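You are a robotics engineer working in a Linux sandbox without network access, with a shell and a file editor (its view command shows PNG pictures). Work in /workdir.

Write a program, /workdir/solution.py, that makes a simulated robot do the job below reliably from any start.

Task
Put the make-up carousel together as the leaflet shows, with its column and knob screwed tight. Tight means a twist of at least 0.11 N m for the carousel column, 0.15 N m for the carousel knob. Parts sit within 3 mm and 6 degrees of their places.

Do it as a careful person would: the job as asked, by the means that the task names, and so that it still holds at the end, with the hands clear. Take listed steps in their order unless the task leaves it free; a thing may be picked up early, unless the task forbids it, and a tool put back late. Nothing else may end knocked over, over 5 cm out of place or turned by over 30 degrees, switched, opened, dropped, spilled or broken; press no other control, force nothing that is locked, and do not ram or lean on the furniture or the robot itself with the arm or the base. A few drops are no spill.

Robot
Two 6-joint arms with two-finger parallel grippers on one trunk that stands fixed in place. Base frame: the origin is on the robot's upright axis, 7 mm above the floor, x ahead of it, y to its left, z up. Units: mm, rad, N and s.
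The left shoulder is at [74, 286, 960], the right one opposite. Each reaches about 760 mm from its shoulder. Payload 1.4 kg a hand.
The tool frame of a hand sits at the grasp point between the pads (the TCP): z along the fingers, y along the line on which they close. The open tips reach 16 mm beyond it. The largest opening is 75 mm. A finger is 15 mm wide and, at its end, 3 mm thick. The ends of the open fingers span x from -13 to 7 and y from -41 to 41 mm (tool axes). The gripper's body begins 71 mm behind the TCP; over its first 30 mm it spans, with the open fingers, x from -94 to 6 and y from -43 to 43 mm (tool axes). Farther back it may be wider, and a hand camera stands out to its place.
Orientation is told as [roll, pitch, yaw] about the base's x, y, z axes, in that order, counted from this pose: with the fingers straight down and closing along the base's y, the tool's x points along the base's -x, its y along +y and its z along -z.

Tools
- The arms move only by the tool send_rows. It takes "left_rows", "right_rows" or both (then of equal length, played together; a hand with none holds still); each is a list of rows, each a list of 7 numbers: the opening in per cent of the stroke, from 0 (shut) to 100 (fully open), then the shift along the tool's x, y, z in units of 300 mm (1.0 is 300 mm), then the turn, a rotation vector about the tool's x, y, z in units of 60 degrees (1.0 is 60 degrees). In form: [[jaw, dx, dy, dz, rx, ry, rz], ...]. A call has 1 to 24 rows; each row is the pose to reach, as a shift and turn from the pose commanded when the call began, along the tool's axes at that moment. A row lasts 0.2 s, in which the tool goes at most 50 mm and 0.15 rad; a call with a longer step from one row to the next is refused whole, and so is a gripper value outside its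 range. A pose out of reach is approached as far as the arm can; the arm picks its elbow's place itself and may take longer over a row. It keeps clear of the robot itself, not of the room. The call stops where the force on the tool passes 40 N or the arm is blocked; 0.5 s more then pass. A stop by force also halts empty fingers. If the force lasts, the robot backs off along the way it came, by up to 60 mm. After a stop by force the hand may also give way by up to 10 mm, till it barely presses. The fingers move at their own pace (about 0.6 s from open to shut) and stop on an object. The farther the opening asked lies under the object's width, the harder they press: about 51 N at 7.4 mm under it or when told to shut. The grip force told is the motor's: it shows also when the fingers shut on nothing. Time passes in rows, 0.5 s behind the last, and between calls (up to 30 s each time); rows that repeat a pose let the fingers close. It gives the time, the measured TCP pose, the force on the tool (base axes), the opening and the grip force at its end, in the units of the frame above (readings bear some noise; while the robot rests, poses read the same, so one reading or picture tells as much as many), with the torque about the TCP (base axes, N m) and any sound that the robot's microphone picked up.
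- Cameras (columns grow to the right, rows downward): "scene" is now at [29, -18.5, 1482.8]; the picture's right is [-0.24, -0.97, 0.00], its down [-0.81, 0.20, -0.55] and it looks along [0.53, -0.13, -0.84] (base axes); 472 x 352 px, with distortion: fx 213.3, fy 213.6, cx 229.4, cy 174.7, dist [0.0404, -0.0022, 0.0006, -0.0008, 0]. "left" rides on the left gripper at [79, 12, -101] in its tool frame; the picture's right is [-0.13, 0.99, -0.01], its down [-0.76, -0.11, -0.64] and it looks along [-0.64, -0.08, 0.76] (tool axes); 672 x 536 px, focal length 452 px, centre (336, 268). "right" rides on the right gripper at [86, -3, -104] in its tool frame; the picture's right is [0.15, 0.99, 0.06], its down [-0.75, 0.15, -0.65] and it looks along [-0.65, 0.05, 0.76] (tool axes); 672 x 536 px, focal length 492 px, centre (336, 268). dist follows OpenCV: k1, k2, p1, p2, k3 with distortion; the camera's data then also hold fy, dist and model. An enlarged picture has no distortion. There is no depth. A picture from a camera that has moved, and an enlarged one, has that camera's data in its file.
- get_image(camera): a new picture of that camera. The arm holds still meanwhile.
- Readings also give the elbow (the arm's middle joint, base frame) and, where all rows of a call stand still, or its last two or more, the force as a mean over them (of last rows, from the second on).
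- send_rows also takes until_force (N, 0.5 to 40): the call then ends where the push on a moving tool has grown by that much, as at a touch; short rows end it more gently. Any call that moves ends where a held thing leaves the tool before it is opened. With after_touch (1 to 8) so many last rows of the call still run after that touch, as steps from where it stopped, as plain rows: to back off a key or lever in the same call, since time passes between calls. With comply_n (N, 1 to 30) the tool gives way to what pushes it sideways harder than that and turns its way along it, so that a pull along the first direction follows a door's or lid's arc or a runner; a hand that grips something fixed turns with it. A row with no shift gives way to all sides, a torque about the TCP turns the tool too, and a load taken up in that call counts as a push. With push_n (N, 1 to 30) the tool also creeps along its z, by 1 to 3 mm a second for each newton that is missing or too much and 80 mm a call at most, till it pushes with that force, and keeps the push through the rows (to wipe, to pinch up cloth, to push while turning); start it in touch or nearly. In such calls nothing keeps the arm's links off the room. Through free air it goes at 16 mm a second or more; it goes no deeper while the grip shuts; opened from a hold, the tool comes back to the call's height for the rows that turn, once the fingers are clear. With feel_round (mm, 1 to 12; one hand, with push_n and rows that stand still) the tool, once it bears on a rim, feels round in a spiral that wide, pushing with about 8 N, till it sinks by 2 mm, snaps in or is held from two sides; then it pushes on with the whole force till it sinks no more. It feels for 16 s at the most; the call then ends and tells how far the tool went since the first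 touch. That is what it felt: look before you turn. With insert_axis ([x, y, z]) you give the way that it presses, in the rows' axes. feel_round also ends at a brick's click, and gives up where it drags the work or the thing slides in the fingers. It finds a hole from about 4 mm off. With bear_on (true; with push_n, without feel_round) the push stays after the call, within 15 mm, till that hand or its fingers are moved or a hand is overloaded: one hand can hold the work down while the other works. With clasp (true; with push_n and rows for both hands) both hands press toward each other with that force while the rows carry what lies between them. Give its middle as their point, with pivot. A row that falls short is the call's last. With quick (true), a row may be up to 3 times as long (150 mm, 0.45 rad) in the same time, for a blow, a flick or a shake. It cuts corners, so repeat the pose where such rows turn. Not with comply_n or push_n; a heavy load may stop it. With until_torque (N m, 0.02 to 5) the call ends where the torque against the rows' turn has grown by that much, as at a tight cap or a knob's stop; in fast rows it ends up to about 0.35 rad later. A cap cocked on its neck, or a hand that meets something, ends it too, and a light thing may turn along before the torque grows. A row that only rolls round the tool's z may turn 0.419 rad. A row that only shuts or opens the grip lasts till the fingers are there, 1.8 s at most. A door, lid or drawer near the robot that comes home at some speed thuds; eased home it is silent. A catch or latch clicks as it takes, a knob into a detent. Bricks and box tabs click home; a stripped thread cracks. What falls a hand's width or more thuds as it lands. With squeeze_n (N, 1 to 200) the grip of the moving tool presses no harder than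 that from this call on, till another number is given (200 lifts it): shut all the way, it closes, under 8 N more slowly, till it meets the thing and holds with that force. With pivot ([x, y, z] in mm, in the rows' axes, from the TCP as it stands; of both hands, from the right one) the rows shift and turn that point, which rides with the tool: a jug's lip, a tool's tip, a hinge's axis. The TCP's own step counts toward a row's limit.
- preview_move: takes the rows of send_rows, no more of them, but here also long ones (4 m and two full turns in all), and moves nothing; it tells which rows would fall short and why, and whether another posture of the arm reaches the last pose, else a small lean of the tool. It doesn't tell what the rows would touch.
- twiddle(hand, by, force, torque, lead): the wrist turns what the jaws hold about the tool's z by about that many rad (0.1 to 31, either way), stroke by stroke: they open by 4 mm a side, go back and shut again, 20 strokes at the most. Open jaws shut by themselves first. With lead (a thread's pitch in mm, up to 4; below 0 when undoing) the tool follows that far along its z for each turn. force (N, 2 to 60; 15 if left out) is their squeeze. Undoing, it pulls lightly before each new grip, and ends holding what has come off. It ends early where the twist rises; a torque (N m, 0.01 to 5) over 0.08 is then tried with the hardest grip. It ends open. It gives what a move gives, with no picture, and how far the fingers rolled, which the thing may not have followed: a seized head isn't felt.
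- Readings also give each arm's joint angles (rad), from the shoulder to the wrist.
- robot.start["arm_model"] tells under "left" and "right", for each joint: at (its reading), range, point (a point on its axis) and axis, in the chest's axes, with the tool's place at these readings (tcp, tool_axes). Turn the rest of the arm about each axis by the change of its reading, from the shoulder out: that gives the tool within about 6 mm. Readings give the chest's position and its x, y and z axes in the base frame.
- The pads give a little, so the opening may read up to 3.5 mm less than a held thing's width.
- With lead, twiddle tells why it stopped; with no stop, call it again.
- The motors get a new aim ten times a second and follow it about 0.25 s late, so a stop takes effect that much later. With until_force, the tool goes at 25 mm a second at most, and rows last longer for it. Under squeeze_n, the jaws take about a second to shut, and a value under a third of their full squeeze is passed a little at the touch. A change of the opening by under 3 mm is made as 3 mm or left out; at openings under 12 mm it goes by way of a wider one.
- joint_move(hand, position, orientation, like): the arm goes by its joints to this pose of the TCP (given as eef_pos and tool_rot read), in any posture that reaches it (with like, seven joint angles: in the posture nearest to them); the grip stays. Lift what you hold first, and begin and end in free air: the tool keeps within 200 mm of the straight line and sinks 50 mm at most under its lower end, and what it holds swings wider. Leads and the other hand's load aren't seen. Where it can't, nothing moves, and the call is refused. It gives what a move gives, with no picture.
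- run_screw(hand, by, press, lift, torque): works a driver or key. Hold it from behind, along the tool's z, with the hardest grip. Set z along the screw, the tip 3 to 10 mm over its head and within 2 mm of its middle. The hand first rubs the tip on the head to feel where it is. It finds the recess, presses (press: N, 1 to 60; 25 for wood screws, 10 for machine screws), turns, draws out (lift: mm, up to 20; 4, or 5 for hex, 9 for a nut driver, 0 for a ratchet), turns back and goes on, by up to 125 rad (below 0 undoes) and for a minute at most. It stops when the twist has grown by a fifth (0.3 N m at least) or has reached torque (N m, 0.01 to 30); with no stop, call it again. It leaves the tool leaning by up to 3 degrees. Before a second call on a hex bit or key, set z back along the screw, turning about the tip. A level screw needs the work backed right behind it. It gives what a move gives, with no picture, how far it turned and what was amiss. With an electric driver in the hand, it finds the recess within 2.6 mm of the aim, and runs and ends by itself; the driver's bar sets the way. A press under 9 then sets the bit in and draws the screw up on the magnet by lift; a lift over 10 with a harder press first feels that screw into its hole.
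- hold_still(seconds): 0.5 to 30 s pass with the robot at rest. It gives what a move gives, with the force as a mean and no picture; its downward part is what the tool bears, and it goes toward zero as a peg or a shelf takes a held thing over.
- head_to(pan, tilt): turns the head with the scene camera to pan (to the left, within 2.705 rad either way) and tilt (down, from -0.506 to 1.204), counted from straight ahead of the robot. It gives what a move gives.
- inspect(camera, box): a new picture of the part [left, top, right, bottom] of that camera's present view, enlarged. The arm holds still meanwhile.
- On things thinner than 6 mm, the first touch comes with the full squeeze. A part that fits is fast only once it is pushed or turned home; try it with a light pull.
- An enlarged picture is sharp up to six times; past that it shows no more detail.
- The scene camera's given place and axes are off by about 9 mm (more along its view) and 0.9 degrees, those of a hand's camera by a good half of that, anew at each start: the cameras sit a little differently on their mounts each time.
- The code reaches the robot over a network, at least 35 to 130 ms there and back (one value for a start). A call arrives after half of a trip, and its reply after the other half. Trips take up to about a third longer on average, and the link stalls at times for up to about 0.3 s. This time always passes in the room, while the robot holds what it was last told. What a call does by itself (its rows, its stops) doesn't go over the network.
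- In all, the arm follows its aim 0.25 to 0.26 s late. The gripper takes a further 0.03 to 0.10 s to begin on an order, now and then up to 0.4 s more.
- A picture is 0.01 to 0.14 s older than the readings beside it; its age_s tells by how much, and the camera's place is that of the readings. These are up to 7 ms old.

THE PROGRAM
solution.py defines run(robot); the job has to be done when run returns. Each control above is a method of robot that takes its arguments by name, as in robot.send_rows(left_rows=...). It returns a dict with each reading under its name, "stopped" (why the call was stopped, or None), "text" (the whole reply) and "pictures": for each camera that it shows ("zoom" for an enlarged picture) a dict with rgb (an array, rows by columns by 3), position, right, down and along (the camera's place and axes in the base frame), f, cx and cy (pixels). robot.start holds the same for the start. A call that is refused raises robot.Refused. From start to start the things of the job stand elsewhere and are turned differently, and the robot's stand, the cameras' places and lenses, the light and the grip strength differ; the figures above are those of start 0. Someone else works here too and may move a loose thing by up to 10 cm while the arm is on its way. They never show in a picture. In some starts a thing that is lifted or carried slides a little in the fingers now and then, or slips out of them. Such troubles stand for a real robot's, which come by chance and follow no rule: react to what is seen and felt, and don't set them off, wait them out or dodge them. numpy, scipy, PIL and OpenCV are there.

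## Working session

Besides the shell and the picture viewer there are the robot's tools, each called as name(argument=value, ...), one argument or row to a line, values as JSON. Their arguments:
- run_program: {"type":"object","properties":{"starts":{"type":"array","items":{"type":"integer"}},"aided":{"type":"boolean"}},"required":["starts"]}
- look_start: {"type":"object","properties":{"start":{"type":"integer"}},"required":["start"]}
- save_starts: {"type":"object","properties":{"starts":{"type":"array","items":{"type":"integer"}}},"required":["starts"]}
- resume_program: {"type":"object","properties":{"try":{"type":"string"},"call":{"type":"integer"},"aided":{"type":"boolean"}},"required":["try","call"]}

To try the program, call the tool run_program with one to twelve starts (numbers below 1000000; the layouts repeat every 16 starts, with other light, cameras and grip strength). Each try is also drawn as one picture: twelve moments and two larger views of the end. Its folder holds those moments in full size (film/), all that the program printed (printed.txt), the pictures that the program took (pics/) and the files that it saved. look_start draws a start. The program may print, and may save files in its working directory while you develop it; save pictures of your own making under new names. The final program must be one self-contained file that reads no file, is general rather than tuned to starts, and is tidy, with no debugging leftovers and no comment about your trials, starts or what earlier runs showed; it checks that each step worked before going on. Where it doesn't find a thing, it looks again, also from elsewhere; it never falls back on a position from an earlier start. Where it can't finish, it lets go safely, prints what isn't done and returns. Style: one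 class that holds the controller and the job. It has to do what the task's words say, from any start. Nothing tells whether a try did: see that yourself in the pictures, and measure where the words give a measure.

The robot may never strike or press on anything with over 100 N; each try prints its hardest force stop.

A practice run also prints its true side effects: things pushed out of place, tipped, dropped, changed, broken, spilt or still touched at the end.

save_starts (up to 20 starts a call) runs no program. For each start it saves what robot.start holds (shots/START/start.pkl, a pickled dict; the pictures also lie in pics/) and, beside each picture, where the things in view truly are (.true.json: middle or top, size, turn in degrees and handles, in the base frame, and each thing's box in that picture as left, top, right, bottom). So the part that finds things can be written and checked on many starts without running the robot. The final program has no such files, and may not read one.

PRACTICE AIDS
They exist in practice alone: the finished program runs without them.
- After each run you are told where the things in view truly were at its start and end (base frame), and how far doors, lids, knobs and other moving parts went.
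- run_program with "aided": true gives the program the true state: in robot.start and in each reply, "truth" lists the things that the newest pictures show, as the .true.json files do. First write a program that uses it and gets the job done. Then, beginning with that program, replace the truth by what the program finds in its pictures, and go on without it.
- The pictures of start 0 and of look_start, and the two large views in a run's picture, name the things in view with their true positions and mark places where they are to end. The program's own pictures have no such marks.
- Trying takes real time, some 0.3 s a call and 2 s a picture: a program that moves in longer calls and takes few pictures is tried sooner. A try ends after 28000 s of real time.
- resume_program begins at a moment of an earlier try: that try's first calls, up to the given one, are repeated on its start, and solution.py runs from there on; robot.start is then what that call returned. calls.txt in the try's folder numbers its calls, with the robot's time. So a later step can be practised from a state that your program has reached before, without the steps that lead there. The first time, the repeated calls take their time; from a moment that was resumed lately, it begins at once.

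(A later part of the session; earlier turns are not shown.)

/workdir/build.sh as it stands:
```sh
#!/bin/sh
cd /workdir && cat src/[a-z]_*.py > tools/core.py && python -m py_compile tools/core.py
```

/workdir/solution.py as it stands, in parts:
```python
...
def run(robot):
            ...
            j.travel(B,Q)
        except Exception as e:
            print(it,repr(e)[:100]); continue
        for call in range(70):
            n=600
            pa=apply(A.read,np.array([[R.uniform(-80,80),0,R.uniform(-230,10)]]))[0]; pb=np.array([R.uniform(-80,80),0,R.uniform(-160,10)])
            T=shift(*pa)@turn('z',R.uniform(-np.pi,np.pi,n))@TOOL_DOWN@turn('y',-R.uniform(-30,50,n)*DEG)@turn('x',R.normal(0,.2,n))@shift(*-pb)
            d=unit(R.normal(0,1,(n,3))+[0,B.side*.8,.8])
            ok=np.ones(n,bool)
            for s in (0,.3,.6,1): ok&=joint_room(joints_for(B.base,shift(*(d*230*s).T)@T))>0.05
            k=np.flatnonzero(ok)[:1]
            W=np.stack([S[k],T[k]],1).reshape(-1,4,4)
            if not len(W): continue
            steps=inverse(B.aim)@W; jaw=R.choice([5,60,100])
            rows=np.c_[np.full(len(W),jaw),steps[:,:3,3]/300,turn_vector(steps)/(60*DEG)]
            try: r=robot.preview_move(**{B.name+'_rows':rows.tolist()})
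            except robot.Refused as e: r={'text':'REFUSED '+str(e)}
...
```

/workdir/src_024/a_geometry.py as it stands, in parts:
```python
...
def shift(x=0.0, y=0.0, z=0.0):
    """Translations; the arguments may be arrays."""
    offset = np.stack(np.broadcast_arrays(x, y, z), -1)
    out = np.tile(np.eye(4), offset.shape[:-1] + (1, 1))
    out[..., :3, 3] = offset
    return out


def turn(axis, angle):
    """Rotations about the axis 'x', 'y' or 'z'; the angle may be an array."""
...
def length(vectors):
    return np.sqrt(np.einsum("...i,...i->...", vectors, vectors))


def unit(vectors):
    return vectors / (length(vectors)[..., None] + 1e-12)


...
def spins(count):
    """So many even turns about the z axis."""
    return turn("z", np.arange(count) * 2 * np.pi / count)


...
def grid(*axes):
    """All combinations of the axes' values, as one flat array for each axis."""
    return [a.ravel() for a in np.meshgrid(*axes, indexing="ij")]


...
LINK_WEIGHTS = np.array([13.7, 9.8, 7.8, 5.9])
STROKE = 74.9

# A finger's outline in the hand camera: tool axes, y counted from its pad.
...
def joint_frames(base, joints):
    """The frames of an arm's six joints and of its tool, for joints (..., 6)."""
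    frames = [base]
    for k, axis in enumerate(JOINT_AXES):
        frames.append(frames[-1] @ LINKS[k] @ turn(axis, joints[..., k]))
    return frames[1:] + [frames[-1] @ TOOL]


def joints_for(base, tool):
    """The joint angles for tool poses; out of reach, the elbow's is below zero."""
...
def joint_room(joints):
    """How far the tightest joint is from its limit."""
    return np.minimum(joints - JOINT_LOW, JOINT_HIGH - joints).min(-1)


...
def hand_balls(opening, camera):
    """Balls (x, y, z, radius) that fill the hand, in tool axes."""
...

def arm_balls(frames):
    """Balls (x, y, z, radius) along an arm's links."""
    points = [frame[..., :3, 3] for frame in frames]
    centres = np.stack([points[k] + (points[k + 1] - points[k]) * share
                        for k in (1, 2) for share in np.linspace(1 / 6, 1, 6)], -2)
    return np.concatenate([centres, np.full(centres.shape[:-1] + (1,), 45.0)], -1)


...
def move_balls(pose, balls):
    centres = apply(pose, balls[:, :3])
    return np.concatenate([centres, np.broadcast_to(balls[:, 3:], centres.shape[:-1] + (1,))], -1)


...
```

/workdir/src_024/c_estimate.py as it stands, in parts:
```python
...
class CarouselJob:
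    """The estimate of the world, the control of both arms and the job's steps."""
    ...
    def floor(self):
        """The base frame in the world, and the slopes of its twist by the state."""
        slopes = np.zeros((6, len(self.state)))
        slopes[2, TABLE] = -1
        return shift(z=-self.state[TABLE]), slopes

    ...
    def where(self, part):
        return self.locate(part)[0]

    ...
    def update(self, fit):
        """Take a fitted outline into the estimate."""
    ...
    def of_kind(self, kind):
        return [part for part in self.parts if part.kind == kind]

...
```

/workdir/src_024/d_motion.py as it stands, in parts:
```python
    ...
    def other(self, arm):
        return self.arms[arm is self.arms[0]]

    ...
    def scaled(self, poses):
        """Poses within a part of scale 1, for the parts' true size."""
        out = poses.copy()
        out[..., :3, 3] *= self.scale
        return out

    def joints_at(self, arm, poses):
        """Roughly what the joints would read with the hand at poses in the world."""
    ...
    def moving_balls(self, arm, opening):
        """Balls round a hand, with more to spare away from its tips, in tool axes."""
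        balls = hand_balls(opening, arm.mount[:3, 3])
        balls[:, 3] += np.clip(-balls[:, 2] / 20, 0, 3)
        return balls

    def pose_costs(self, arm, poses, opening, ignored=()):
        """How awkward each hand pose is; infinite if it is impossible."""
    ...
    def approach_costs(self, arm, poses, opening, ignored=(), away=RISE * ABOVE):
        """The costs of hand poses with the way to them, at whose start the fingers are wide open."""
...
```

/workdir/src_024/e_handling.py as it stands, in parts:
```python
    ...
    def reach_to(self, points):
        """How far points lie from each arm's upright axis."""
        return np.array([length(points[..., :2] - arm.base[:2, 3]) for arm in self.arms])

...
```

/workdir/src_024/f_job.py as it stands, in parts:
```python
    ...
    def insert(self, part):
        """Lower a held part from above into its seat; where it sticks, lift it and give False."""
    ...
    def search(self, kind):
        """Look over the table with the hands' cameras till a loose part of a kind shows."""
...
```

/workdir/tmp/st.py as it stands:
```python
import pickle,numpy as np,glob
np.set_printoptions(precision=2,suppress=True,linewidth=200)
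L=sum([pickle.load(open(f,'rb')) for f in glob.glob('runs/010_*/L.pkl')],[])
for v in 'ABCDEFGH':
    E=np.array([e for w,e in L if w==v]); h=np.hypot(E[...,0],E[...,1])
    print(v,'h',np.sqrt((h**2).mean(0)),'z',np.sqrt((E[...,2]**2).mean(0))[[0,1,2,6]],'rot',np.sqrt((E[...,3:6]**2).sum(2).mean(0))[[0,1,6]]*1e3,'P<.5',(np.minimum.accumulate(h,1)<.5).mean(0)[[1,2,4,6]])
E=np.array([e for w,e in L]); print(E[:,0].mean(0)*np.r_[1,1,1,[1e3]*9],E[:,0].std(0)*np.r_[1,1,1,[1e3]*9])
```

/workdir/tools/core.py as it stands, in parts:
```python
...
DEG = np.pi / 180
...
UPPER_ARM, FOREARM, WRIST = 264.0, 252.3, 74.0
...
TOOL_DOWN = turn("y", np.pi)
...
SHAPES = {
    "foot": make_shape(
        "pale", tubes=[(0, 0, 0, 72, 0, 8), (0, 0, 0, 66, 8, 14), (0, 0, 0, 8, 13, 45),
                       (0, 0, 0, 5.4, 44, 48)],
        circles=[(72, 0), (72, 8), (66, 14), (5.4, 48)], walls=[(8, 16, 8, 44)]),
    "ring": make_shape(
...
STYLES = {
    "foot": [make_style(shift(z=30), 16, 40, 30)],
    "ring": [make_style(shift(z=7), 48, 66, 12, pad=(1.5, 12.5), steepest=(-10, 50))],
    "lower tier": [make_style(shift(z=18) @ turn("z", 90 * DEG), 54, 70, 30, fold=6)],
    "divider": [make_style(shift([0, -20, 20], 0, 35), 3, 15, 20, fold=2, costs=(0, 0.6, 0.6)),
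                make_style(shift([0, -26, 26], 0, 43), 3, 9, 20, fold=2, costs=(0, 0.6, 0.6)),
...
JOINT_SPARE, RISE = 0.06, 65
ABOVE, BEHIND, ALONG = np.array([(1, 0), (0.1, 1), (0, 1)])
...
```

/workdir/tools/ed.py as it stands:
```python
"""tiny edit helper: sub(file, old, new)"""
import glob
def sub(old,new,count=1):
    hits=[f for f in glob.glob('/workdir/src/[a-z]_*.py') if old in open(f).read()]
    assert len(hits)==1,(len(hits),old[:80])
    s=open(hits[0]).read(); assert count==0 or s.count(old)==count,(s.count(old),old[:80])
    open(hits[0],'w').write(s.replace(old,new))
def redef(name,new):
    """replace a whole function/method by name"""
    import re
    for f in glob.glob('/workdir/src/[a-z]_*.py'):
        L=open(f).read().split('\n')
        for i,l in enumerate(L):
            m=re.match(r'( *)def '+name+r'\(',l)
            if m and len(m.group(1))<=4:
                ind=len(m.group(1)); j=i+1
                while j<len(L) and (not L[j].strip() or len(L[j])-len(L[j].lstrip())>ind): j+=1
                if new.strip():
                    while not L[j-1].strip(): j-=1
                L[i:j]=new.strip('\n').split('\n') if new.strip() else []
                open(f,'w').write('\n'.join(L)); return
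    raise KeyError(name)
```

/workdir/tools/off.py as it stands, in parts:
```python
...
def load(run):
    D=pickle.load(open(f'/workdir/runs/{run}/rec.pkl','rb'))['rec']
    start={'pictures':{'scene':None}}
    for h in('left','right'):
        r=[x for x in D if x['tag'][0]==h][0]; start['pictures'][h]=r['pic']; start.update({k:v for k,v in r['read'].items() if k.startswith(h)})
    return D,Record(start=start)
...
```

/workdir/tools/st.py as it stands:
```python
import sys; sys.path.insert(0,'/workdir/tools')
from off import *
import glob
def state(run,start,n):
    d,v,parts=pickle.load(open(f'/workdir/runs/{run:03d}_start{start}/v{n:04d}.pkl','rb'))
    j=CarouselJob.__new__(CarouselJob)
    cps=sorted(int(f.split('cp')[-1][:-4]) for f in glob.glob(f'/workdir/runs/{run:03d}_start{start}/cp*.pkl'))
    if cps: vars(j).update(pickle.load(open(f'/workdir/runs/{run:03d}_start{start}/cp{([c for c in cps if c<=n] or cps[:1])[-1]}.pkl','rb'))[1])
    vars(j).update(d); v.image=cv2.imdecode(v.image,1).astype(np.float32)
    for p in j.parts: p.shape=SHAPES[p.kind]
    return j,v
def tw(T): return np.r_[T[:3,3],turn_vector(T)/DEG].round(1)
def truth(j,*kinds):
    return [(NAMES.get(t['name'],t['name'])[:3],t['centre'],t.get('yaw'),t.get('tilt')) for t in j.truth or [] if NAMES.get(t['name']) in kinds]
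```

run_program(
  starts=[3],
  aided=true,
)

```text
start 3: the program crashed; ended at 9 s after 3 calls; force stops 0; side effects: none; picture: runs/026_start3/film.png
truly, at the start (base frame, mm): carousel foot middle [509.0, -73.0, 769.0], turned 44.0 degrees; ball ring middle [504.0, -256.0, 751.0], turned -180.0 degrees; lower carousel tier middle [590.0, 285.0, 769.0], turned -83.0 degrees; carousel divider middle [364.0, -214.0, 778.0], turned 0.0 degrees; carousel divider middle [378.0, -235.0, 778.0], turned -179.0 degrees; carousel divider middle [360.0, -260.0, 778.0], turned -177.0 degrees; carousel divider middle [361.0, -286.0, 778.0], turned -5.0 degrees; carousel divider middle [368.0, -344.0, 778.0], turned -177.0 degrees; carousel divider middle [372.0, -379.0, 778.0], turned 172.0 degrees; upper carousel tier middle [708.0, -316.0, 755.0], turned -25.0 degrees; brush cup middle [374.0, 274.0, 775.0], turned 3.0 degrees; brush cup middle [450.0, 119.0, 775.0], turned 42.0 degrees; brush cup middle [439.0, 359.0, 775.0], turned -117.0 degrees; carousel column middle [693.0, 6.0, 760.0], turned 86.0 degrees; carousel knob middle [392.0, 96.0, 759.0], turned -12.0 degrees; divider holder middle [379.0, -284.0, 756.0], turned -89.0 degrees
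truly, at the end (base frame, mm): carousel foot middle [509.0, -73.0, 769.0], turned 44.0 degrees; ball ring middle [504.0, -256.0, 751.0], turned -180.0 degrees; lower carousel tier middle [590.0, 285.0, 769.0], turned -83.0 degrees; carousel divider middle [364.0, -214.0, 778.0], turned 0.0 degrees; carousel divider middle [378.0, -235.0, 778.0], turned -179.0 degrees; carousel divider middle [360.0, -260.0, 778.0], turned -177.0 degrees; carousel divider middle [361.0, -286.0, 778.0], turned -5.0 degrees; carousel divider middle [368.0, -344.0, 778.0], turned -177.0 degrees; carousel divider middle [372.0, -379.0, 778.0], turned 172.0 degrees; brush cup middle [374.0, 274.0, 775.0], turned 3.0 degrees; brush cup middle [450.0, 119.0, 775.0], turned 42.0 degrees; brush cup middle [439.0, 359.0, 775.0], turned -117.0 degrees; carousel column middle [693.0, 6.0, 760.0], turned 86.0 degrees; carousel knob middle [392.0, 96.0, 759.0], turned -12.0 degrees; divider holder middle [379.0, -284.0, 756.0], turned -89.0 degrees; carousel leaflet middle [864.0, 12.0, 878.0], turned -97.0 degrees
Traceback (most recent call last):
  File "solution.py", line 28, in run
    W=np.stack([S[k],T[k]],1).reshape(-1,4,4)
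                ^
NameError: name 'S' is not defined. Did you mean: 's'?
```

```bash
cd /workdir && cat > tools/col1.py <<'E'
import sys,re; sys.path.insert(0,'/workdir/tools')
from off import *
R=pickle.load(open('/workdir/runs/026_start3/rec.pkl','rb')); DATA=[]
for r in R:
    m=re.search(r'\(row 2: the arm would meet the other arm; short by ([\d.]+) mm and ([\d.]+)',r['r']['text'])
    if m and float(m.group(1))<222:
        S,T=r['W']; P=shift(*unit((S-T)[:3,3])*float(m.group(1)))@T
        sa=1 if r['A']=='left' else -1; bA,bB=shift(60,sa*300,960),shift(60,-sa*300,960)
        DATA.append((joint_frames(bA,r['qA']),r['oA'],joint_frames(bB,joints_for(bB,P)),r['jaw']*.749,sa))
if __name__=='__main__':
    print(len(R),len(DATA)); G={}
    for FA,oA,FB,oB,sa in DATA:
        B=[];loc=[]
        for F,o in((FA,oA),(FB,oB)):
            h=hand_balls(o,np.array([82,4,-102])); B.append(np.r_[move_balls(F[-1],h),arm_balls(F)])
        D=cdist(B[0][:,:3],B[1][:,:3])-B[0][:,3:]-B[1][:,3]; i,k=np.unravel_index(D.argmin(),D.shape); n=len(h)
        nm=lambda i:'link' if i>=n else 'cam' if i>=n-5 else 'wrist' if i>=n-8 else 'body' if h[i,2]<-55 else 'finger' if h[i,2]<0 else 'tip'
        G.setdefault(tuple(sorted((nm(i),nm(k)))),[]).append(D.min())
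    for k,v in sorted(G.items()): print(k,len(v),np.percentile(v,(0,10,50,90,100)).round())
E
python tools/col1.py
```

```text
Traceback (most recent call last):
  File "/workdir/tools/col1.py", line 3, in <module>
    R=pickle.load(open('/workdir/runs/026_start3/rec.pkl','rb')); DATA=[]
                  ~~~~^^^^^^^^^^^^^^^^^^^^^^^^^^^^^^^^^^^^^^^^^
FileNotFoundError: [Errno 2] No such file or directory: '/workdir/runs/026_start3/rec.pkl'
```

```bash
cd /workdir && sed -i 's/^            ok=np.ones(n,bool)/            ok=np.ones(n,bool); S=shift(*(d*230).T)@T/' solution.py && sed -i 's/026_start3/027_start3/' tools/col1.py && cp solution.py tools/colsol.py
```

```text
(no output)
```

run_program(
  starts=[3],
  aided=true,
)

```text
start 3: the program ran to its end; ended at 332 s after 998 calls; force stops 0; side effects: none; picture: runs/027_start3/film.png
truly, at the start (base frame, mm): carousel foot middle [509.0, -73.0, 769.0], turned 44.0 degrees; ball ring middle [504.0, -256.0, 751.0], turned -180.0 degrees; lower carousel tier middle [590.0, 285.0, 769.0], turned -83.0 degrees; carousel divider middle [364.0, -214.0, 778.0], turned 0.0 degrees; carousel divider middle [378.0, -235.0, 778.0], turned -179.0 degrees; carousel divider middle [360.0, -260.0, 778.0], turned -177.0 degrees; carousel divider middle [361.0, -286.0, 778.0], turned -5.0 degrees; carousel divider middle [368.0, -344.0, 778.0], turned -177.0 degrees; carousel divider middle [372.0, -379.0, 778.0], turned 172.0 degrees; upper carousel tier middle [708.0, -316.0, 755.0], turned -25.0 degrees; brush cup middle [374.0, 274.0, 775.0], turned 3.0 degrees; brush cup middle [450.0, 119.0, 775.0], turned 42.0 degrees; brush cup middle [439.0, 359.0, 775.0], turned -117.0 degrees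; carousel column middle [693.0, 6.0, 760.0], turned 86.0 degrees; carousel knob middle [392.0, 96.0, 759.0], turned -12.0 degrees; divider holder middle [379.0, -284.0, 756.0], turned -89.0 degrees
truly, at the end (base frame, mm): carousel foot middle [509.0, -73.0, 769.0], turned 44.0 degrees; ball ring middle [504.0, -256.0, 751.0], turned -180.0 degrees; lower carousel tier middle [590.0, 285.0, 769.0], turned -83.0 degrees; carousel divider middle [364.0, -214.0, 778.0], turned 0.0 degrees; carousel divider middle [378.0, -235.0, 778.0], turned -179.0 degrees; carousel divider middle [360.0, -260.0, 778.0], turned -177.0 degrees; carousel divider middle [361.0, -286.0, 778.0], turned -5.0 degrees; carousel divider middle [368.0, -344.0, 778.0], turned -177.0 degrees; carousel divider middle [372.0, -379.0, 778.0], turned 172.0 degrees; upper carousel tier middle [708.0, -316.0, 755.0], turned -25.0 degrees; brush cup middle [374.0, 274.0, 775.0], turned 3.0 degrees; brush cup middle [450.0, 119.0, 775.0], turned 42.0 degrees; brush cup middle [439.0, 359.0, 775.0], turned -117.0 degrees; carousel column middle [693.0, 6.0, 760.0], turned 86.0 degrees; carousel knob middle [392.0, 96.0, 759.0], turned -12.0 degrees; divider holder middle [379.0, -284.0, 756.0], turned -89.0 degrees
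truly, parts that move: pink gift box right front ear turns from 90 (shut) to 0 (open) degrees: -0 at the start, -0 to -0 on the way, -0 at the end
```

```bash
cd /workdir && python tools/col1.py
```

```text
930 658
('body', 'body') 192 [-44. -38. -30.  -0.  47.]
('body', 'cam') 33 [-34. -28. -18.  17.  45.]
('body', 'finger') 99 [-32. -25. -19.  -0.  32.]
('body', 'link') 44 [-39.  -8.   9.  18.  61.]
('body', 'tip') 55 [-24. -16.  -1.  31.  57.]
('body', 'wrist') 65 [-47. -41. -22.  13.  51.]
('cam', 'cam') 2 [-18. -15.  -3.   9.  12.]
('cam', 'finger') 6 [-21. -19. -10.  -7.  -6.]
('cam', 'link') 2 [ 4.  7. 17. 28. 30.]
('cam', 'tip') 7 [-13. -12.  -5.   9.  16.]
('cam', 'wrist') 22 [-46. -34. -27.  -2.  21.]
('finger', 'link') 15 [-6. -5.  2. 10. 12.]
('finger', 'wrist') 27 [-40. -32. -20.  10.  29.]
('link', 'link') 2 [-4. -3. -1.  1.  1.]
('link', 'tip') 14 [-8. -5.  9. 22. 39.]
('link', 'wrist') 1 [61. 61. 61. 61. 61.]
('tip', 'wrist') 71 [-36. -27.  -1.  35.  59.]
('wrist', 'wrist') 1 [60. 60. 60. 60. 60.]
```

```bash
cd /workdir && cat > tools/col1.py <<'E'
import sys,re; sys.path.insert(0,'/workdir/tools')
from off import *
R=pickle.load(open('/workdir/runs/027_start3/rec.pkl','rb')); DATA=[]
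for r in R:
    m=re.search(r'\(row (\d): the arm would meet the other arm; short by ([\d.]+) mm and ([\d.]+)',r['r']['text'])
    sa=1 if r['A']=='left' else -1; bA,bB=shift(60,sa*300,960),shift(60,-sa*300,960)
    if m and m.group(1)=='2' or 'short' not in r['r']['text']:
        S,T=r['W']
        DATA.append(Record(FA=joint_frames(bA,r['qA']),oA=r['oA'],bB=bB,S=S,T=T,oB=r['jaw']*.749,short=float(m.group(2)) if m else 0,rot=float(m.group(3)) if m else 0))
def gap(d,s):
    P=shift(*unit((d.S-d.T)[:3,3])*s)@d.T; B=[]
    for F,o in((d.FA,d.oA),(joint_frames(d.bB,joints_for(d.bB,P)),d.oB)):
        h=hand_balls(o,np.array([82,4,-102])); B.append(np.r_[move_balls(F[-1],h),arm_balls(F)])
    return (cdist(B[0][:,:3],B[1][:,:3])-B[0][:,3:]-B[1][:,3]).min()
if __name__=='__main__':
    from collections import Counter
    print(Counter(re.sub(r'[\d.]+','#',r['r']['text'])[5:100] for r in R).most_common(8))
    print(sorted(Counter(d.short for d in DATA).items()))
    for d in DATA[:200:12]: print(d.short,d.rot,[int(gap(d,s)) for s in range(0,231,23)])
E
python tools/col1.py | cut -c1-1500
```

```text
[('hand would fall short: row # (row #: the arm would meet the other arm; short by # mm and # rad;', 350), (' hand would fall short: row # (row #: the arm would meet the other arm; short by # mm and # rad', 324), (' row is in reach', 108), (' hand would fall short: row #, # (row #: the arm would meet the other arm; short by # mm and # ', 56), ('hand would fall short: row #, # (row #: the arm would meet the other arm; short by # mm and # r', 52), ('hand would fall short: row #, # (row #: joint # at its end (# is at the shoulder); short by # m', 10), (' hand would fall short: row #, # (row #: joint # at its end (# is at the shoulder); short by # ', 9), ("hand would fall short: row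 #, # (row #: the arm would meet the robot's body; short by # mm and ", 8)]
[(0, 108), (4.0, 1), (6.0, 3), (7.0, 2), (9.0, 2), (10.0, 2), (11.0, 2), (13.0, 2), (14.0, 4), (15.0, 1), (16.0, 2), (17.0, 3), (19.0, 3), (20.0, 2), (21.0, 1), (22.0, 2), (23.0, 4), (24.0, 2), (25.0, 1), (26.0, 4), (27.0, 2), (28.0, 1), (29.0, 3), (30.0, 3), (31.0, 1), (32.0, 4), (33.0, 3), (34.0, 2), (35.0, 4), (37.0, 2), (38.0, 3), (39.0, 1), (40.0, 2), (41.0, 2), (42.0, 4), (43.0, 3), (44.0, 5), (45.0, 4), (46.0, 8), (47.0, 2), (48.0, 3), (49.0, 6), (50.0, 6), (51.0, 1), (52.0, 4), (53.0, 5), (54.0, 1), (55.0, 2), (56.0, 8), (57.0, 1), (58.0, 1), (59.0, 4), (60.0, 4), (61.0, 3), (62.0, 2), (63.0, 1), (64.0, 3), (65.0, 8), (66.0, 6), (67.0, 3), (68.0, 5), (69.0, 6), (70.0, 3), (71.0, 3), (72.0, 3), (73.0, 4), (74.0, 5), (75.0, 2), (76.0, 6), (77.0, 3), (78.0, 2), (79.0, 3), (80.0, 1), (81.0, 3), (82.0, 4), (83.0, 3), (84.0, 3), (85.0, 4), (86.0, 2), (87.0, 5), (88.0, 3), (89.0, 7), (90.0, 1), (91.0, 2), (92.0, 3), (93.0, 9), (94.0, 3), (95.0, 6), (96.0, 14), (98.0, 7), (99.0, 4), (100.0, 1), (101.0, 4), (102.0, 8), (103.0, 3), (104.0, 2), (105.0, 6), (106.0, 2), (107.0, 4), (108.0, 2), (109.0, 11), (110.0, 1), (111.0, 5), (112.0, 5), (113.0, 1), (114.0, 7), (115.0, 3), (116.0, 3), (117.0, 3), (118.0, 5), (119.0, 2), (120.0, 6), (121.0, 2), (122.0, 7), (123.0, 3), (124.0, 1), (125.0, 4), (126.0, 2), (127.0, 9), (128.0, 1), (129.0, 2), (130.0, 3), (131.0, 6), (132.0, 5), (133.0, 2), (134.0, 6), (135.0, 5), (136.0, 4), (137.0, 5), (138.0, 5), (140.0, 6), (141.0, 1), (142.0, 8
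167.0 0.0 [-21, -24, -12, -11, 0, 12, 23, 33, 47, 63, 81]
196.0 0.0 [-77, -63, -56, -39, -47, -48, -38, -26, -11, 4, 19]
178.0 0.0 [-60, -55, -46, -48, -32, -10, 11, 34, 57, 80, 102]
52.0 0.0 [-37, -32, -29, -19, -17, -12, 2, 23, 45, 67, 90]
62.0 0.0 [-30, -34, -40, -20, 2, 24, 47, 68, 91, 113, 136]
226.0 0.0 [-37, -41, -37, -34, -46, -45, -36, -34, -33, -27, -20]
112.0 0.0 [-46, -40, -43, -32, -22, -24, -19, -17, 0, 21, 44]
0 0 [-39, -32, -18, -5, 15, 35, 57, 79, 102, 124, 147]
0 0 [-17, -11, -7, 0, 5, 20, 39, 59, 80, 101, 123]
194.0 0.0 [-64, -69, -53, -50, -44, -42, -37, -22, -29, -17, 3]
196.0 0.0 [-52, -46, -51, -42, -33, -26, -28, -10, 12, 34, 56]
120.0 0.0 [-50, -45, -35, -27, -14, 1, 17, 36, 56, 75, 94]
225.0 0.0 [-35, -41, -46, -40, -35, -35, -41, -23, -1, 10, 20]
0 0 [-16, -2, 17, 37, 57, 76, 95, 116, 137, 159, 181]
164.0 0.0 [-43, -33, -17, -8, -3, -2, 3, 17, 35, 53, 66]
29.0 0.0 [-32, -37, -35, -26, -16, -2, 17, 39, 62, 84, 107]
79.0 0.0 [-59, -37, -18, -6, 1, 8, 21, 39, 60, 81, 103]
```

```bash
cd /workdir && cat > tools/col2.py <<'E'
from col1 import *
from scipy.optimize import least_squares
D=[d for d in DATA if 0<d.short<222]
FA=np.array([d.FA for d in D]); FB=np.array([joint_frames(d.bB,joints_for(d.bB,shift(*unit((d.S-d.T)[:3,3])*d.short)@d.T)) for d in D])
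def balls(F,p):
    H=p[2:].reshape(-1,4); pts=F[:,:,:3,3]
    L=np.stack([pts[:,2]+(pts[:,3]-pts[:,2])*s for s in np.linspace(0,1,10)]+[pts[:,3]+(pts[:,4]-pts[:,3])*s for s in (.5,1)],1)
    L=np.concatenate([L,np.broadcast_to(np.r_[[p[0]]*10,p[1],p[1]][:,None],L.shape[:2]+(1,))],2)
    return np.concatenate([move_balls(F[:,-1],H),L],1)
def res(p,full=False):
    A,B=balls(FA,p),balls(FB,p)
    G=length(A[:,:,None,:3]-B[:,None,:,:3])-A[:,:,None,3]-B[:,None,:,3]
    return G if full else G.min((1,2))
if __name__=='__main__':
  R=np.random.default_rng(0)
  for K in (3,5,8):
    best=None
    for t in range(3):
        p=np.r_[45,45,np.c_[R.normal(-10,20,K),np.zeros(K),np.linspace(0,-170,K),np.full(K,35)].ravel()]
        r=least_squares(res,p,loss='soft_l1',f_scale=3,max_nfev=40)
        if best is None or r.cost<best.cost: best=r
    G=res(best.x,True); i,k=np.unravel_index(G.reshape(len(G),-1).argmin(1),G.shape[1:])
    print(K,best.x[:2],np.percentile(best.fun,(1,10,50,90,99))); print(np.c_[best.x[2:].reshape(-1,4),np.bincount(np.r_[i,k],minlength=K)[:K]].round())
E
cd tools && time python col2.py
```

```text
3 [61.8  70.73] [-37.07 -17.55  -0.3   23.39  54.67]
[[ -25.   -2.  -30.   21.  478.]
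 [ -47.  113.  -54.  -38.   46.]
 [-102.    4. -236.   59.   82.]]
5 [62.56 64.73] [-34.08 -15.02   0.12  18.25  41.25]
[[  -8.  -36.  -14.   17.  278.]
 [  12.  161. -216.  -36.   14.]
 [  16.   32.  -18.   13.  169.]
 [ -64.   31.  -63.   14.  287.]
 [ -17.    1. -173.   32.    0.]]
8 [51.34 51.23] [-20.38 -11.33  -0.12  14.57  40.9 ]
[[  11.    2.   13.   14.  171.]
 [ -27.  -49.  -35.   15.  121.]
 [ -73.  -32.  -69.   18.  216.]
 [ -73.   41.  -52.   10.  171.]
 [  54.   10.  -96.   19.   77.]
 [ -21.   43.  -96.    5.   50.]
 [-104.   59. -162.   14.   88.]
 [-110.  206. -179.  -17.   30.]]
real	0m26.486s
user	0m26.400s
sys	0m0.056s
```

```bash
cd /workdir && cat > tools/col3.py <<'E'
from col2 import *
h=hand_balls(30,np.array([82,4,-102])); n=len(h)
cls=np.array(['fore' if i>=n+6 else 'upper' if i>=n else 'cam' if i>=n-5 else 'w%d'%(i-n+8) if i>=n-8 else 'body' if h[i,2]<-65 else 'finger' for i in range(n+12)])
A=np.concatenate([move_balls(FA[:,-1],h),arm_balls(list(FA.swapaxes(0,1)))],1); B=np.concatenate([move_balls(FB[:,-1],h),arm_balls(list(FB.swapaxes(0,1)))],1)
G=length(A[:,:,None,:3]-B[:,None,:,:3])-A[:,:,None,3]-B[:,None,:,3]
C=['finger','body','cam','w0','w1','w2','fore']; print('static\\moving',C)
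for a in C: print('%7s'%a,*[np.percentile(G[:,cls==a][:,:,cls==b].min((1,2)),(0,2,10)).round().astype(int) for b in C])
E
cd tools && python col3.py
```

```text
static\moving ['finger', 'body', 'cam', 'w0', 'w1', 'w2', 'fore']
 finger [-30 -25 -21] [-38 -32 -28] [-27 -16   6] [-42 -31 -20] [-33 -19  -9] [-16  -9   2] [-4 11 38]
   body [-39 -32 -28] [-44 -39 -33] [-34 -20   9] [-44 -35 -18] [-33 -21  -8] [-13  -6   3] [-2 16 40]
    cam [-24  -8  21] [-28 -11  29] [-18  17  61] [-46   9  66] [-28   6  79] [-9 14 93] [  3  58 120]
     w0 [-44 -35 -22] [-43 -35 -17] [-46 -11  39] [-8  1 17] [ 4 16 28] [17 29 39] [17 51 71]
     w1 [-26 -18 -11] [-28 -19  -8] [-32 -10  43] [ 4 16 29] [10 27 39] [20 35 49] [21 64 81]
     w2 [-2  1  6] [-7 -1  7] [-17  -1  48] [22 31 44] [23 37 51] [28 44 56] [22 66 90]
   fore [-33   1  11] [-36   2  14] [-8 13 60] [ 7 38 51] [17 41 56] [21 37 57] [-4 44 81]
```

```bash
cd /workdir && cat > tools/col3.py <<'E'
from col2 import *
def res(p,full=False):
    K=(len(p)-2)//4; A,B=balls(FA,p),balls(FB,p)
    G=length(A[:,:,None,:3]-B[:,None,:,:3])-A[:,:,None,3]-B[:,None,:,3]; G[:,:K,:K]=999
    return G if full else G.min((1,2))
R=np.random.default_rng(0)
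for K in (1,2,4,6):
    best=None
    for t in range(3):
        p=np.r_[55,55,np.c_[R.normal(-10,20,K),np.zeros(K),np.linspace(-20,-150,K),np.full(K,45)].ravel()]
        r=least_squares(res,p,loss='soft_l1',f_scale=3,max_nfev=40)
        if best is None or r.cost<best.cost: best=r
    G=res(best.x,True); i,k=np.unravel_index(G.reshape(len(G),-1).argmin(1),G.shape[1:])
    print(K,best.x[:2],np.percentile(best.fun,(1,10,50,90,99)),np.bincount(np.r_[i,k])); print(best.x[2:].reshape(-1,4).round().tolist())
E
cd tools && python col3.py
```

```text
1 [65.64 68.36] [-36.53 -18.07  -0.35  23.72  48.6 ] [538   0   0   0   0   4  10  15  13  23  42 119 552]
[[-19.0, 1.0, -71.0, 53.0]]
2 [65.42 67.94] [-33.21 -16.19  -0.04  23.37  48.03] [501  33   0   0   0   0   4  12  13  17  23  46 121 546]
[[-23.0, 0.0, -68.0, 49.0], [90.0, 8.0, -109.0, -10.0]]
4 [65.24 68.27] [-32.55 -14.7   -0.11  20.69  47.51] [115 385   0  37   0   0   1   1   2  11  13  16  24  45 119 547]
[[-14.0, -33.0, -10.0, 8.0], [-34.0, 7.0, -76.0, 44.0], [-32.0, -1.0, -110.0, 35.0], [84.0, 8.0, -108.0, -6.0]]
6 [60.98 67.47] [-28.31 -13.15  -0.34  17.74  42.61] [ 86 197  20 209   0  37   0   0   0   1   2  12  12  13  24  30 133 540]
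[[3.0, -12.0, 8.0, 2.0], [-43.0, -25.0, -64.0, 26.0], [90.0, 136.0, -54.0, 1.0], [-50.0, 33.0, -64.0, 20.0], [-36.0, 7.0, -61.0, 10.0], [87.0, 6.0, -109.0, -8.0]]
```

```bash
cd /workdir && cat > tools/col3.py <<'E'
from col2 import *
cam=np.array([82,4,-102])
def hb(o): h=hand_balls(o,cam); return np.r_[h[:8],h[32:40],h[56:-6],h[-5:]]
HA=np.array([move_balls(F[-1],hb(d.oA)) for F,d in zip(FA,D)]); HB=np.array([move_balls(F[-1],hb(46)) for F,d in zip(FB,D)])
def lb(F,p,own):
    H=p[2:].reshape(-1,4); pts=F[:,:,:3,3]
    L=np.stack([pts[:,2]+(pts[:,3]-pts[:,2])*s for s in np.linspace(0,1,10)],1); L=np.concatenate([L,np.full(L.shape[:2]+(1,),p[0])],2)
    return np.concatenate([move_balls(F[:,k],H[i:i+1]) for i,k in enumerate(own)]+[L],1)
def gp(A,B): return length(A[:,:,None,:3]-B[:,None,:,:3])-A[:,:,None,3]-B[:,None,:,3]
def res(p,own,full=False):
    A,B=lb(FA,p,own),lb(FB,p,own)
    G=np.stack([gp(A,HB).min(2),gp(B,HA).min(2),gp(A,B).min(2)+p[1]],1)
    return G if full else G.min((1,2))
R=np.random.default_rng(0)
for own in ((3,3,4),(3,3,3,4,4)):
    best=None
    for t in range(4):
        K=len(own); p=np.r_[55,15,np.c_[R.normal(0,25,K),R.normal(0,5,K),[R.uniform(20,80)*(k==3) for k in own],np.full(K,45)].ravel()]
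        r=least_squares(res,p,loss='soft_l1',f_scale=3,max_nfev=30,args=(own,))
        if best is None or r.cost<best.cost: best=r
    G=res(best.x,own,True)
    print(own,best.x[:2],np.percentile(best.fun,(0,1,10,50,90,99,100)),np.bincount(G.min(1).argmin(1))); print(best.x[2:].reshape(-1,4).round().tolist())
E
cd tools && time python col3.py
```

```text
(3, 3, 4) [33.52  1.39] [-25.5  -10.56  -5.79   0.06   5.18   9.05  60.68] [184 261 175   0   1   0   3   0  10  18   6]
[[-0.0, -0.0, 8.0, 53.0], [-71.0, 0.0, 71.0, 35.0], [-1.0, -1.0, 8.0, 35.0]]
(3, 3, 3, 4, 4) [33.95  1.52] [-25.94 -10.43  -5.89   0.08   4.92  10.06  59.84] [ 30 167  19 254 150   0   1   0   3   0  10  17   7]
[[-33.0, -0.0, 43.0, 34.0], [1.0, -0.0, 6.0, 53.0], [-13.0, -1.0, 79.0, 31.0], [-72.0, -0.0, -1.0, 34.0], [0.0, -1.0, 10.0, 34.0]]
real	1m13.566s
user	1m13.449s
sys	0m0.104s
```

```bash
cd /workdir
cat > tmp/e13.py <<'E'
import sys; sys.path.insert(0,'tools')
from ed import *
redef('arm_balls','''
def arm_balls(frames):
    """Balls (x, y, z, radius) that fill an arm's links."""
    return np.concatenate([move_balls(frames[k], balls) for k, balls in enumerate(LINK_BALLS, 1)], -2)
''')
sub('''STROKE = 74.9
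''','''LINK_BALLS = [np.linspace((0, 0, size / 6, 45), (0, 0, size, 45), 6) for size in (UPPER_ARM, FOREARM)]
LINK_BALLS.append(np.array([(0, 0, 6, 60), (-33, 0, 43, 42), (-72, 0, 74, 43), (-13, 0, 79, 41)]))
STROKE = 74.9
''')
E
python tmp/e13.py && ./build.sh && cat >> tools/st.py <<'E'
def cp(run,start,word):
    """the job at the last checkpoint whose line holds word"""
    d=f'/workdir/runs/{run:03d}_start{start}'; L=[l for l in open(d+'/log.txt') if 'CHECKPOINT' in l and word in l]
    if not L: return None
    j=CarouselJob.__new__(CarouselJob); j.n,v=pickle.load(open(f'{d}/cp{int(L[-1].split()[0])}.pkl','rb')); vars(j).update(v); j.mishaps=0
    for p in j.parts:
        p.shape=SHAPES[p.kind]; p.style=STYLES.get(p.kind,[0])[0]; p.doubted=getattr(p,'doubted',False)
    return j
E
cat > tmp/s1.py <<'E'
import sys; sys.path.insert(0,'tools')
from st import *
def longest(g):
    if g.all(): return len(g)
    return max([np.roll(g,-f).argmin() for f in np.flatnonzero(g&~np.roll(g,1))]+[0])
for run,st in ((24,11),(24,26),(24,14),(24,28),(24,5),(24,25),(22,4),(22,3)):
  for kind in ('column','knob'):
    j=cp(run,st,"lay_on ('%s"%kind)
    if not j: continue
    part=j.of_kind(kind)[0]; style=part.style
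    for arm in j.arms:
        H=j.other(arm)
        hands=style.hands[style.hands[:,2,2]<-.6]
        P=j.where(part)@spins(48)[::-1]@j.scaled(style.contacts[-1,0])@hands[:,None]
        q=j.joints_at(arm,P); good=np.isfinite(j.pose_costs(arm,P,46,(part,H)))&(joint_room(q)>.1)
        free=[longest(g) for g in good]
        if max(free)<8: print(run,st,kind,arm.name,'no stroke'); continue
        B=np.concatenate([move_balls(P[good],j.moving_balls(arm,46)[56:]),arm_balls(joint_frames(j.floor()[0]@arm.base,q[good]))],1)
        az,spin,depth,tilt=grid(np.arange(0,360,15),(0,180),(10,22),np.r_[-55:-30:10,45:86:10])
        Q=shift(*j.where(j.lower)[:3,3])@turn('z',az*DEG)@j.scaled(shift(55.5+depth,0,42))@turn('z',spin*DEG)@TOOL_DOWN@turn('y',-tilt*DEG)@shift(1.5,0,-10)
        ok=np.isfinite(j.approach_costs(H,Q,20,(arm,*j.of_kind('divider')),RISE*BEHIND)); best={}
        for k in np.flatnonzero(ok):
            C=np.r_[move_balls(Q[k],j.moving_balls(H,3)[56:]),arm_balls(joint_frames(j.floor()[0]@H.base,j.joints_at(H,Q[k])))]
            g=good.copy(); g[good]=((cdist(B[...,:3].reshape(-1,3),C[:,:3])-C[:,3]).min(1).reshape(B.shape[:2])-B[...,3]).min(1)>12
            n=max(longest(x) for x in g); best[az[k]]=max(best.get(az[k],(0,0)),(int(n),int(tilt[k])))
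        print(run,st,kind[:3],j.spot[:2],arm.name,j.reach_to(j.spot)[int(arm.side<0)].round(),'free',max(free),'|',' '.join(f'{a}:{n}/{t}' for a,(n,t) in best.items()))
E
python tmp/s1.py 2>&1 | cut -c1-230
```

```text
24 11 col [490 -56] left 558.0 free 18 | 135:0/45 150:7/-55 165:7/65 180:2/45 240:12/55 255:18/65 270:18/-45
24 11 col [490 -56] right 494.0 free 21 | 75:21/65 90:21/75 105:21/65 120:19/45 135:16/45 150:13/45 165:13/55 180:9/45 195:0/45
24 11 kno [490 -56] left 558.0 free 17 | 135:1/-45 150:6/65 165:7/65 255:17/65 270:17/55
24 11 kno [490 -56] right 494.0 free 19 | 75:19/65 90:19/75 105:19/65 165:12/55
24 26 col [426 -48] left 505.0 free 22 | 150:0/45 165:1/45 180:3/45 255:13/45 270:22/65 285:22/55 300:17/-35
24 26 col [426 -48] right 444.0 free 31 | 60:14/-35 75:30/65 90:30/65 105:15/45 165:8/45
24 14 col [426  72] left 431.0 free 31 | 195:9/45 210:7/45 225:6/45 240:10/45 255:26/55 270:30/65 285:30/-55
24 14 col [426  72] right 522.0 free 21 | 75:21/-45 90:21/65 105:13/45 195:2/45 210:0/45 225:1/-35
24 28 col [ 418 -120] left 552.0 free 20 | 120:0/0 135:2/-35 150:2/-35 255:20/-55 270:20/-45 285:20/-45
24 28 col [ 418 -120] right 401.0 free 31 | 60:8/-35 75:30/65 90:16/45 105:26/55 120:12/45 135:10/45 150:7/45
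24 5 col [426  64] left 435.0 free 31 | 195:5/45 210:9/45 225:7/45 240:13/45 255:30/55 270:30/55 285:31/65
24 5 col [426  64] right 516.0 free 20 | 75:17/45 90:20/55 105:19/55 195:1/45 210:0/45 225:0/45
24 5 kno [426  64] left 435.0 free 24 | 255:24/55 270:24/55 285:24/65
24 5 kno [426  64] right 516.0 free 19 | 75:19/-35 90:19/55 105:19/55 225:0/0
24 25 col [ 386 -128] left 538.0 free 19 | 120:0/0 135:0/45 270:19/55 285:19/-45 300:18/-35
24 25 col [ 386 -128] right 369.0 free 32 | 60:30/65 75:30/-55 90:31/65 105:25/45 120:14/45 135:19/45
24 25 kno [ 386 -128] left 538.0 free 18 | 120:5/-35 270:18/55 285:18/-35 300:17/-35
24 25 kno [ 386 -128] right 369.0 free 31 | 60:31/65 75:31/55 90:31/65
22 4 col [450   0] left 492.0 free 30 | 150:1/45 165:5/45 180:12/55 240:10/45 255:25/55 270:30/65 285:30/-55
22 4 col [450   0] right 492.0 free 23 | 75:23/65 90:23/65 105:13/45 165:4/45 180:5/45 195:0/45
22 4 kno [450   0] left 492.0 free 21 | 255:21/55 270:21/65 285:21/55
22 4 kno [450   0] right 492.0 free 21 | 75:21/65 90:21/65
22 3 col [410 -80] left 517.0 free 21 | 270:21/65 285:21/-45 300:17/-35
22 3 col [410 -80] right 413.0 free 32 | 60:15/45 75:28/55 90:30/65 105:15/45 120:9/45 150:9/45
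22 3 kno [410 -80] left 517.0 free 20 | 270:20/65 285:20/-45 300:20/-35
22 3 kno [410 -80] right 413.0 free 31 | 60:21/-35 75:31/55 90:31/65
```

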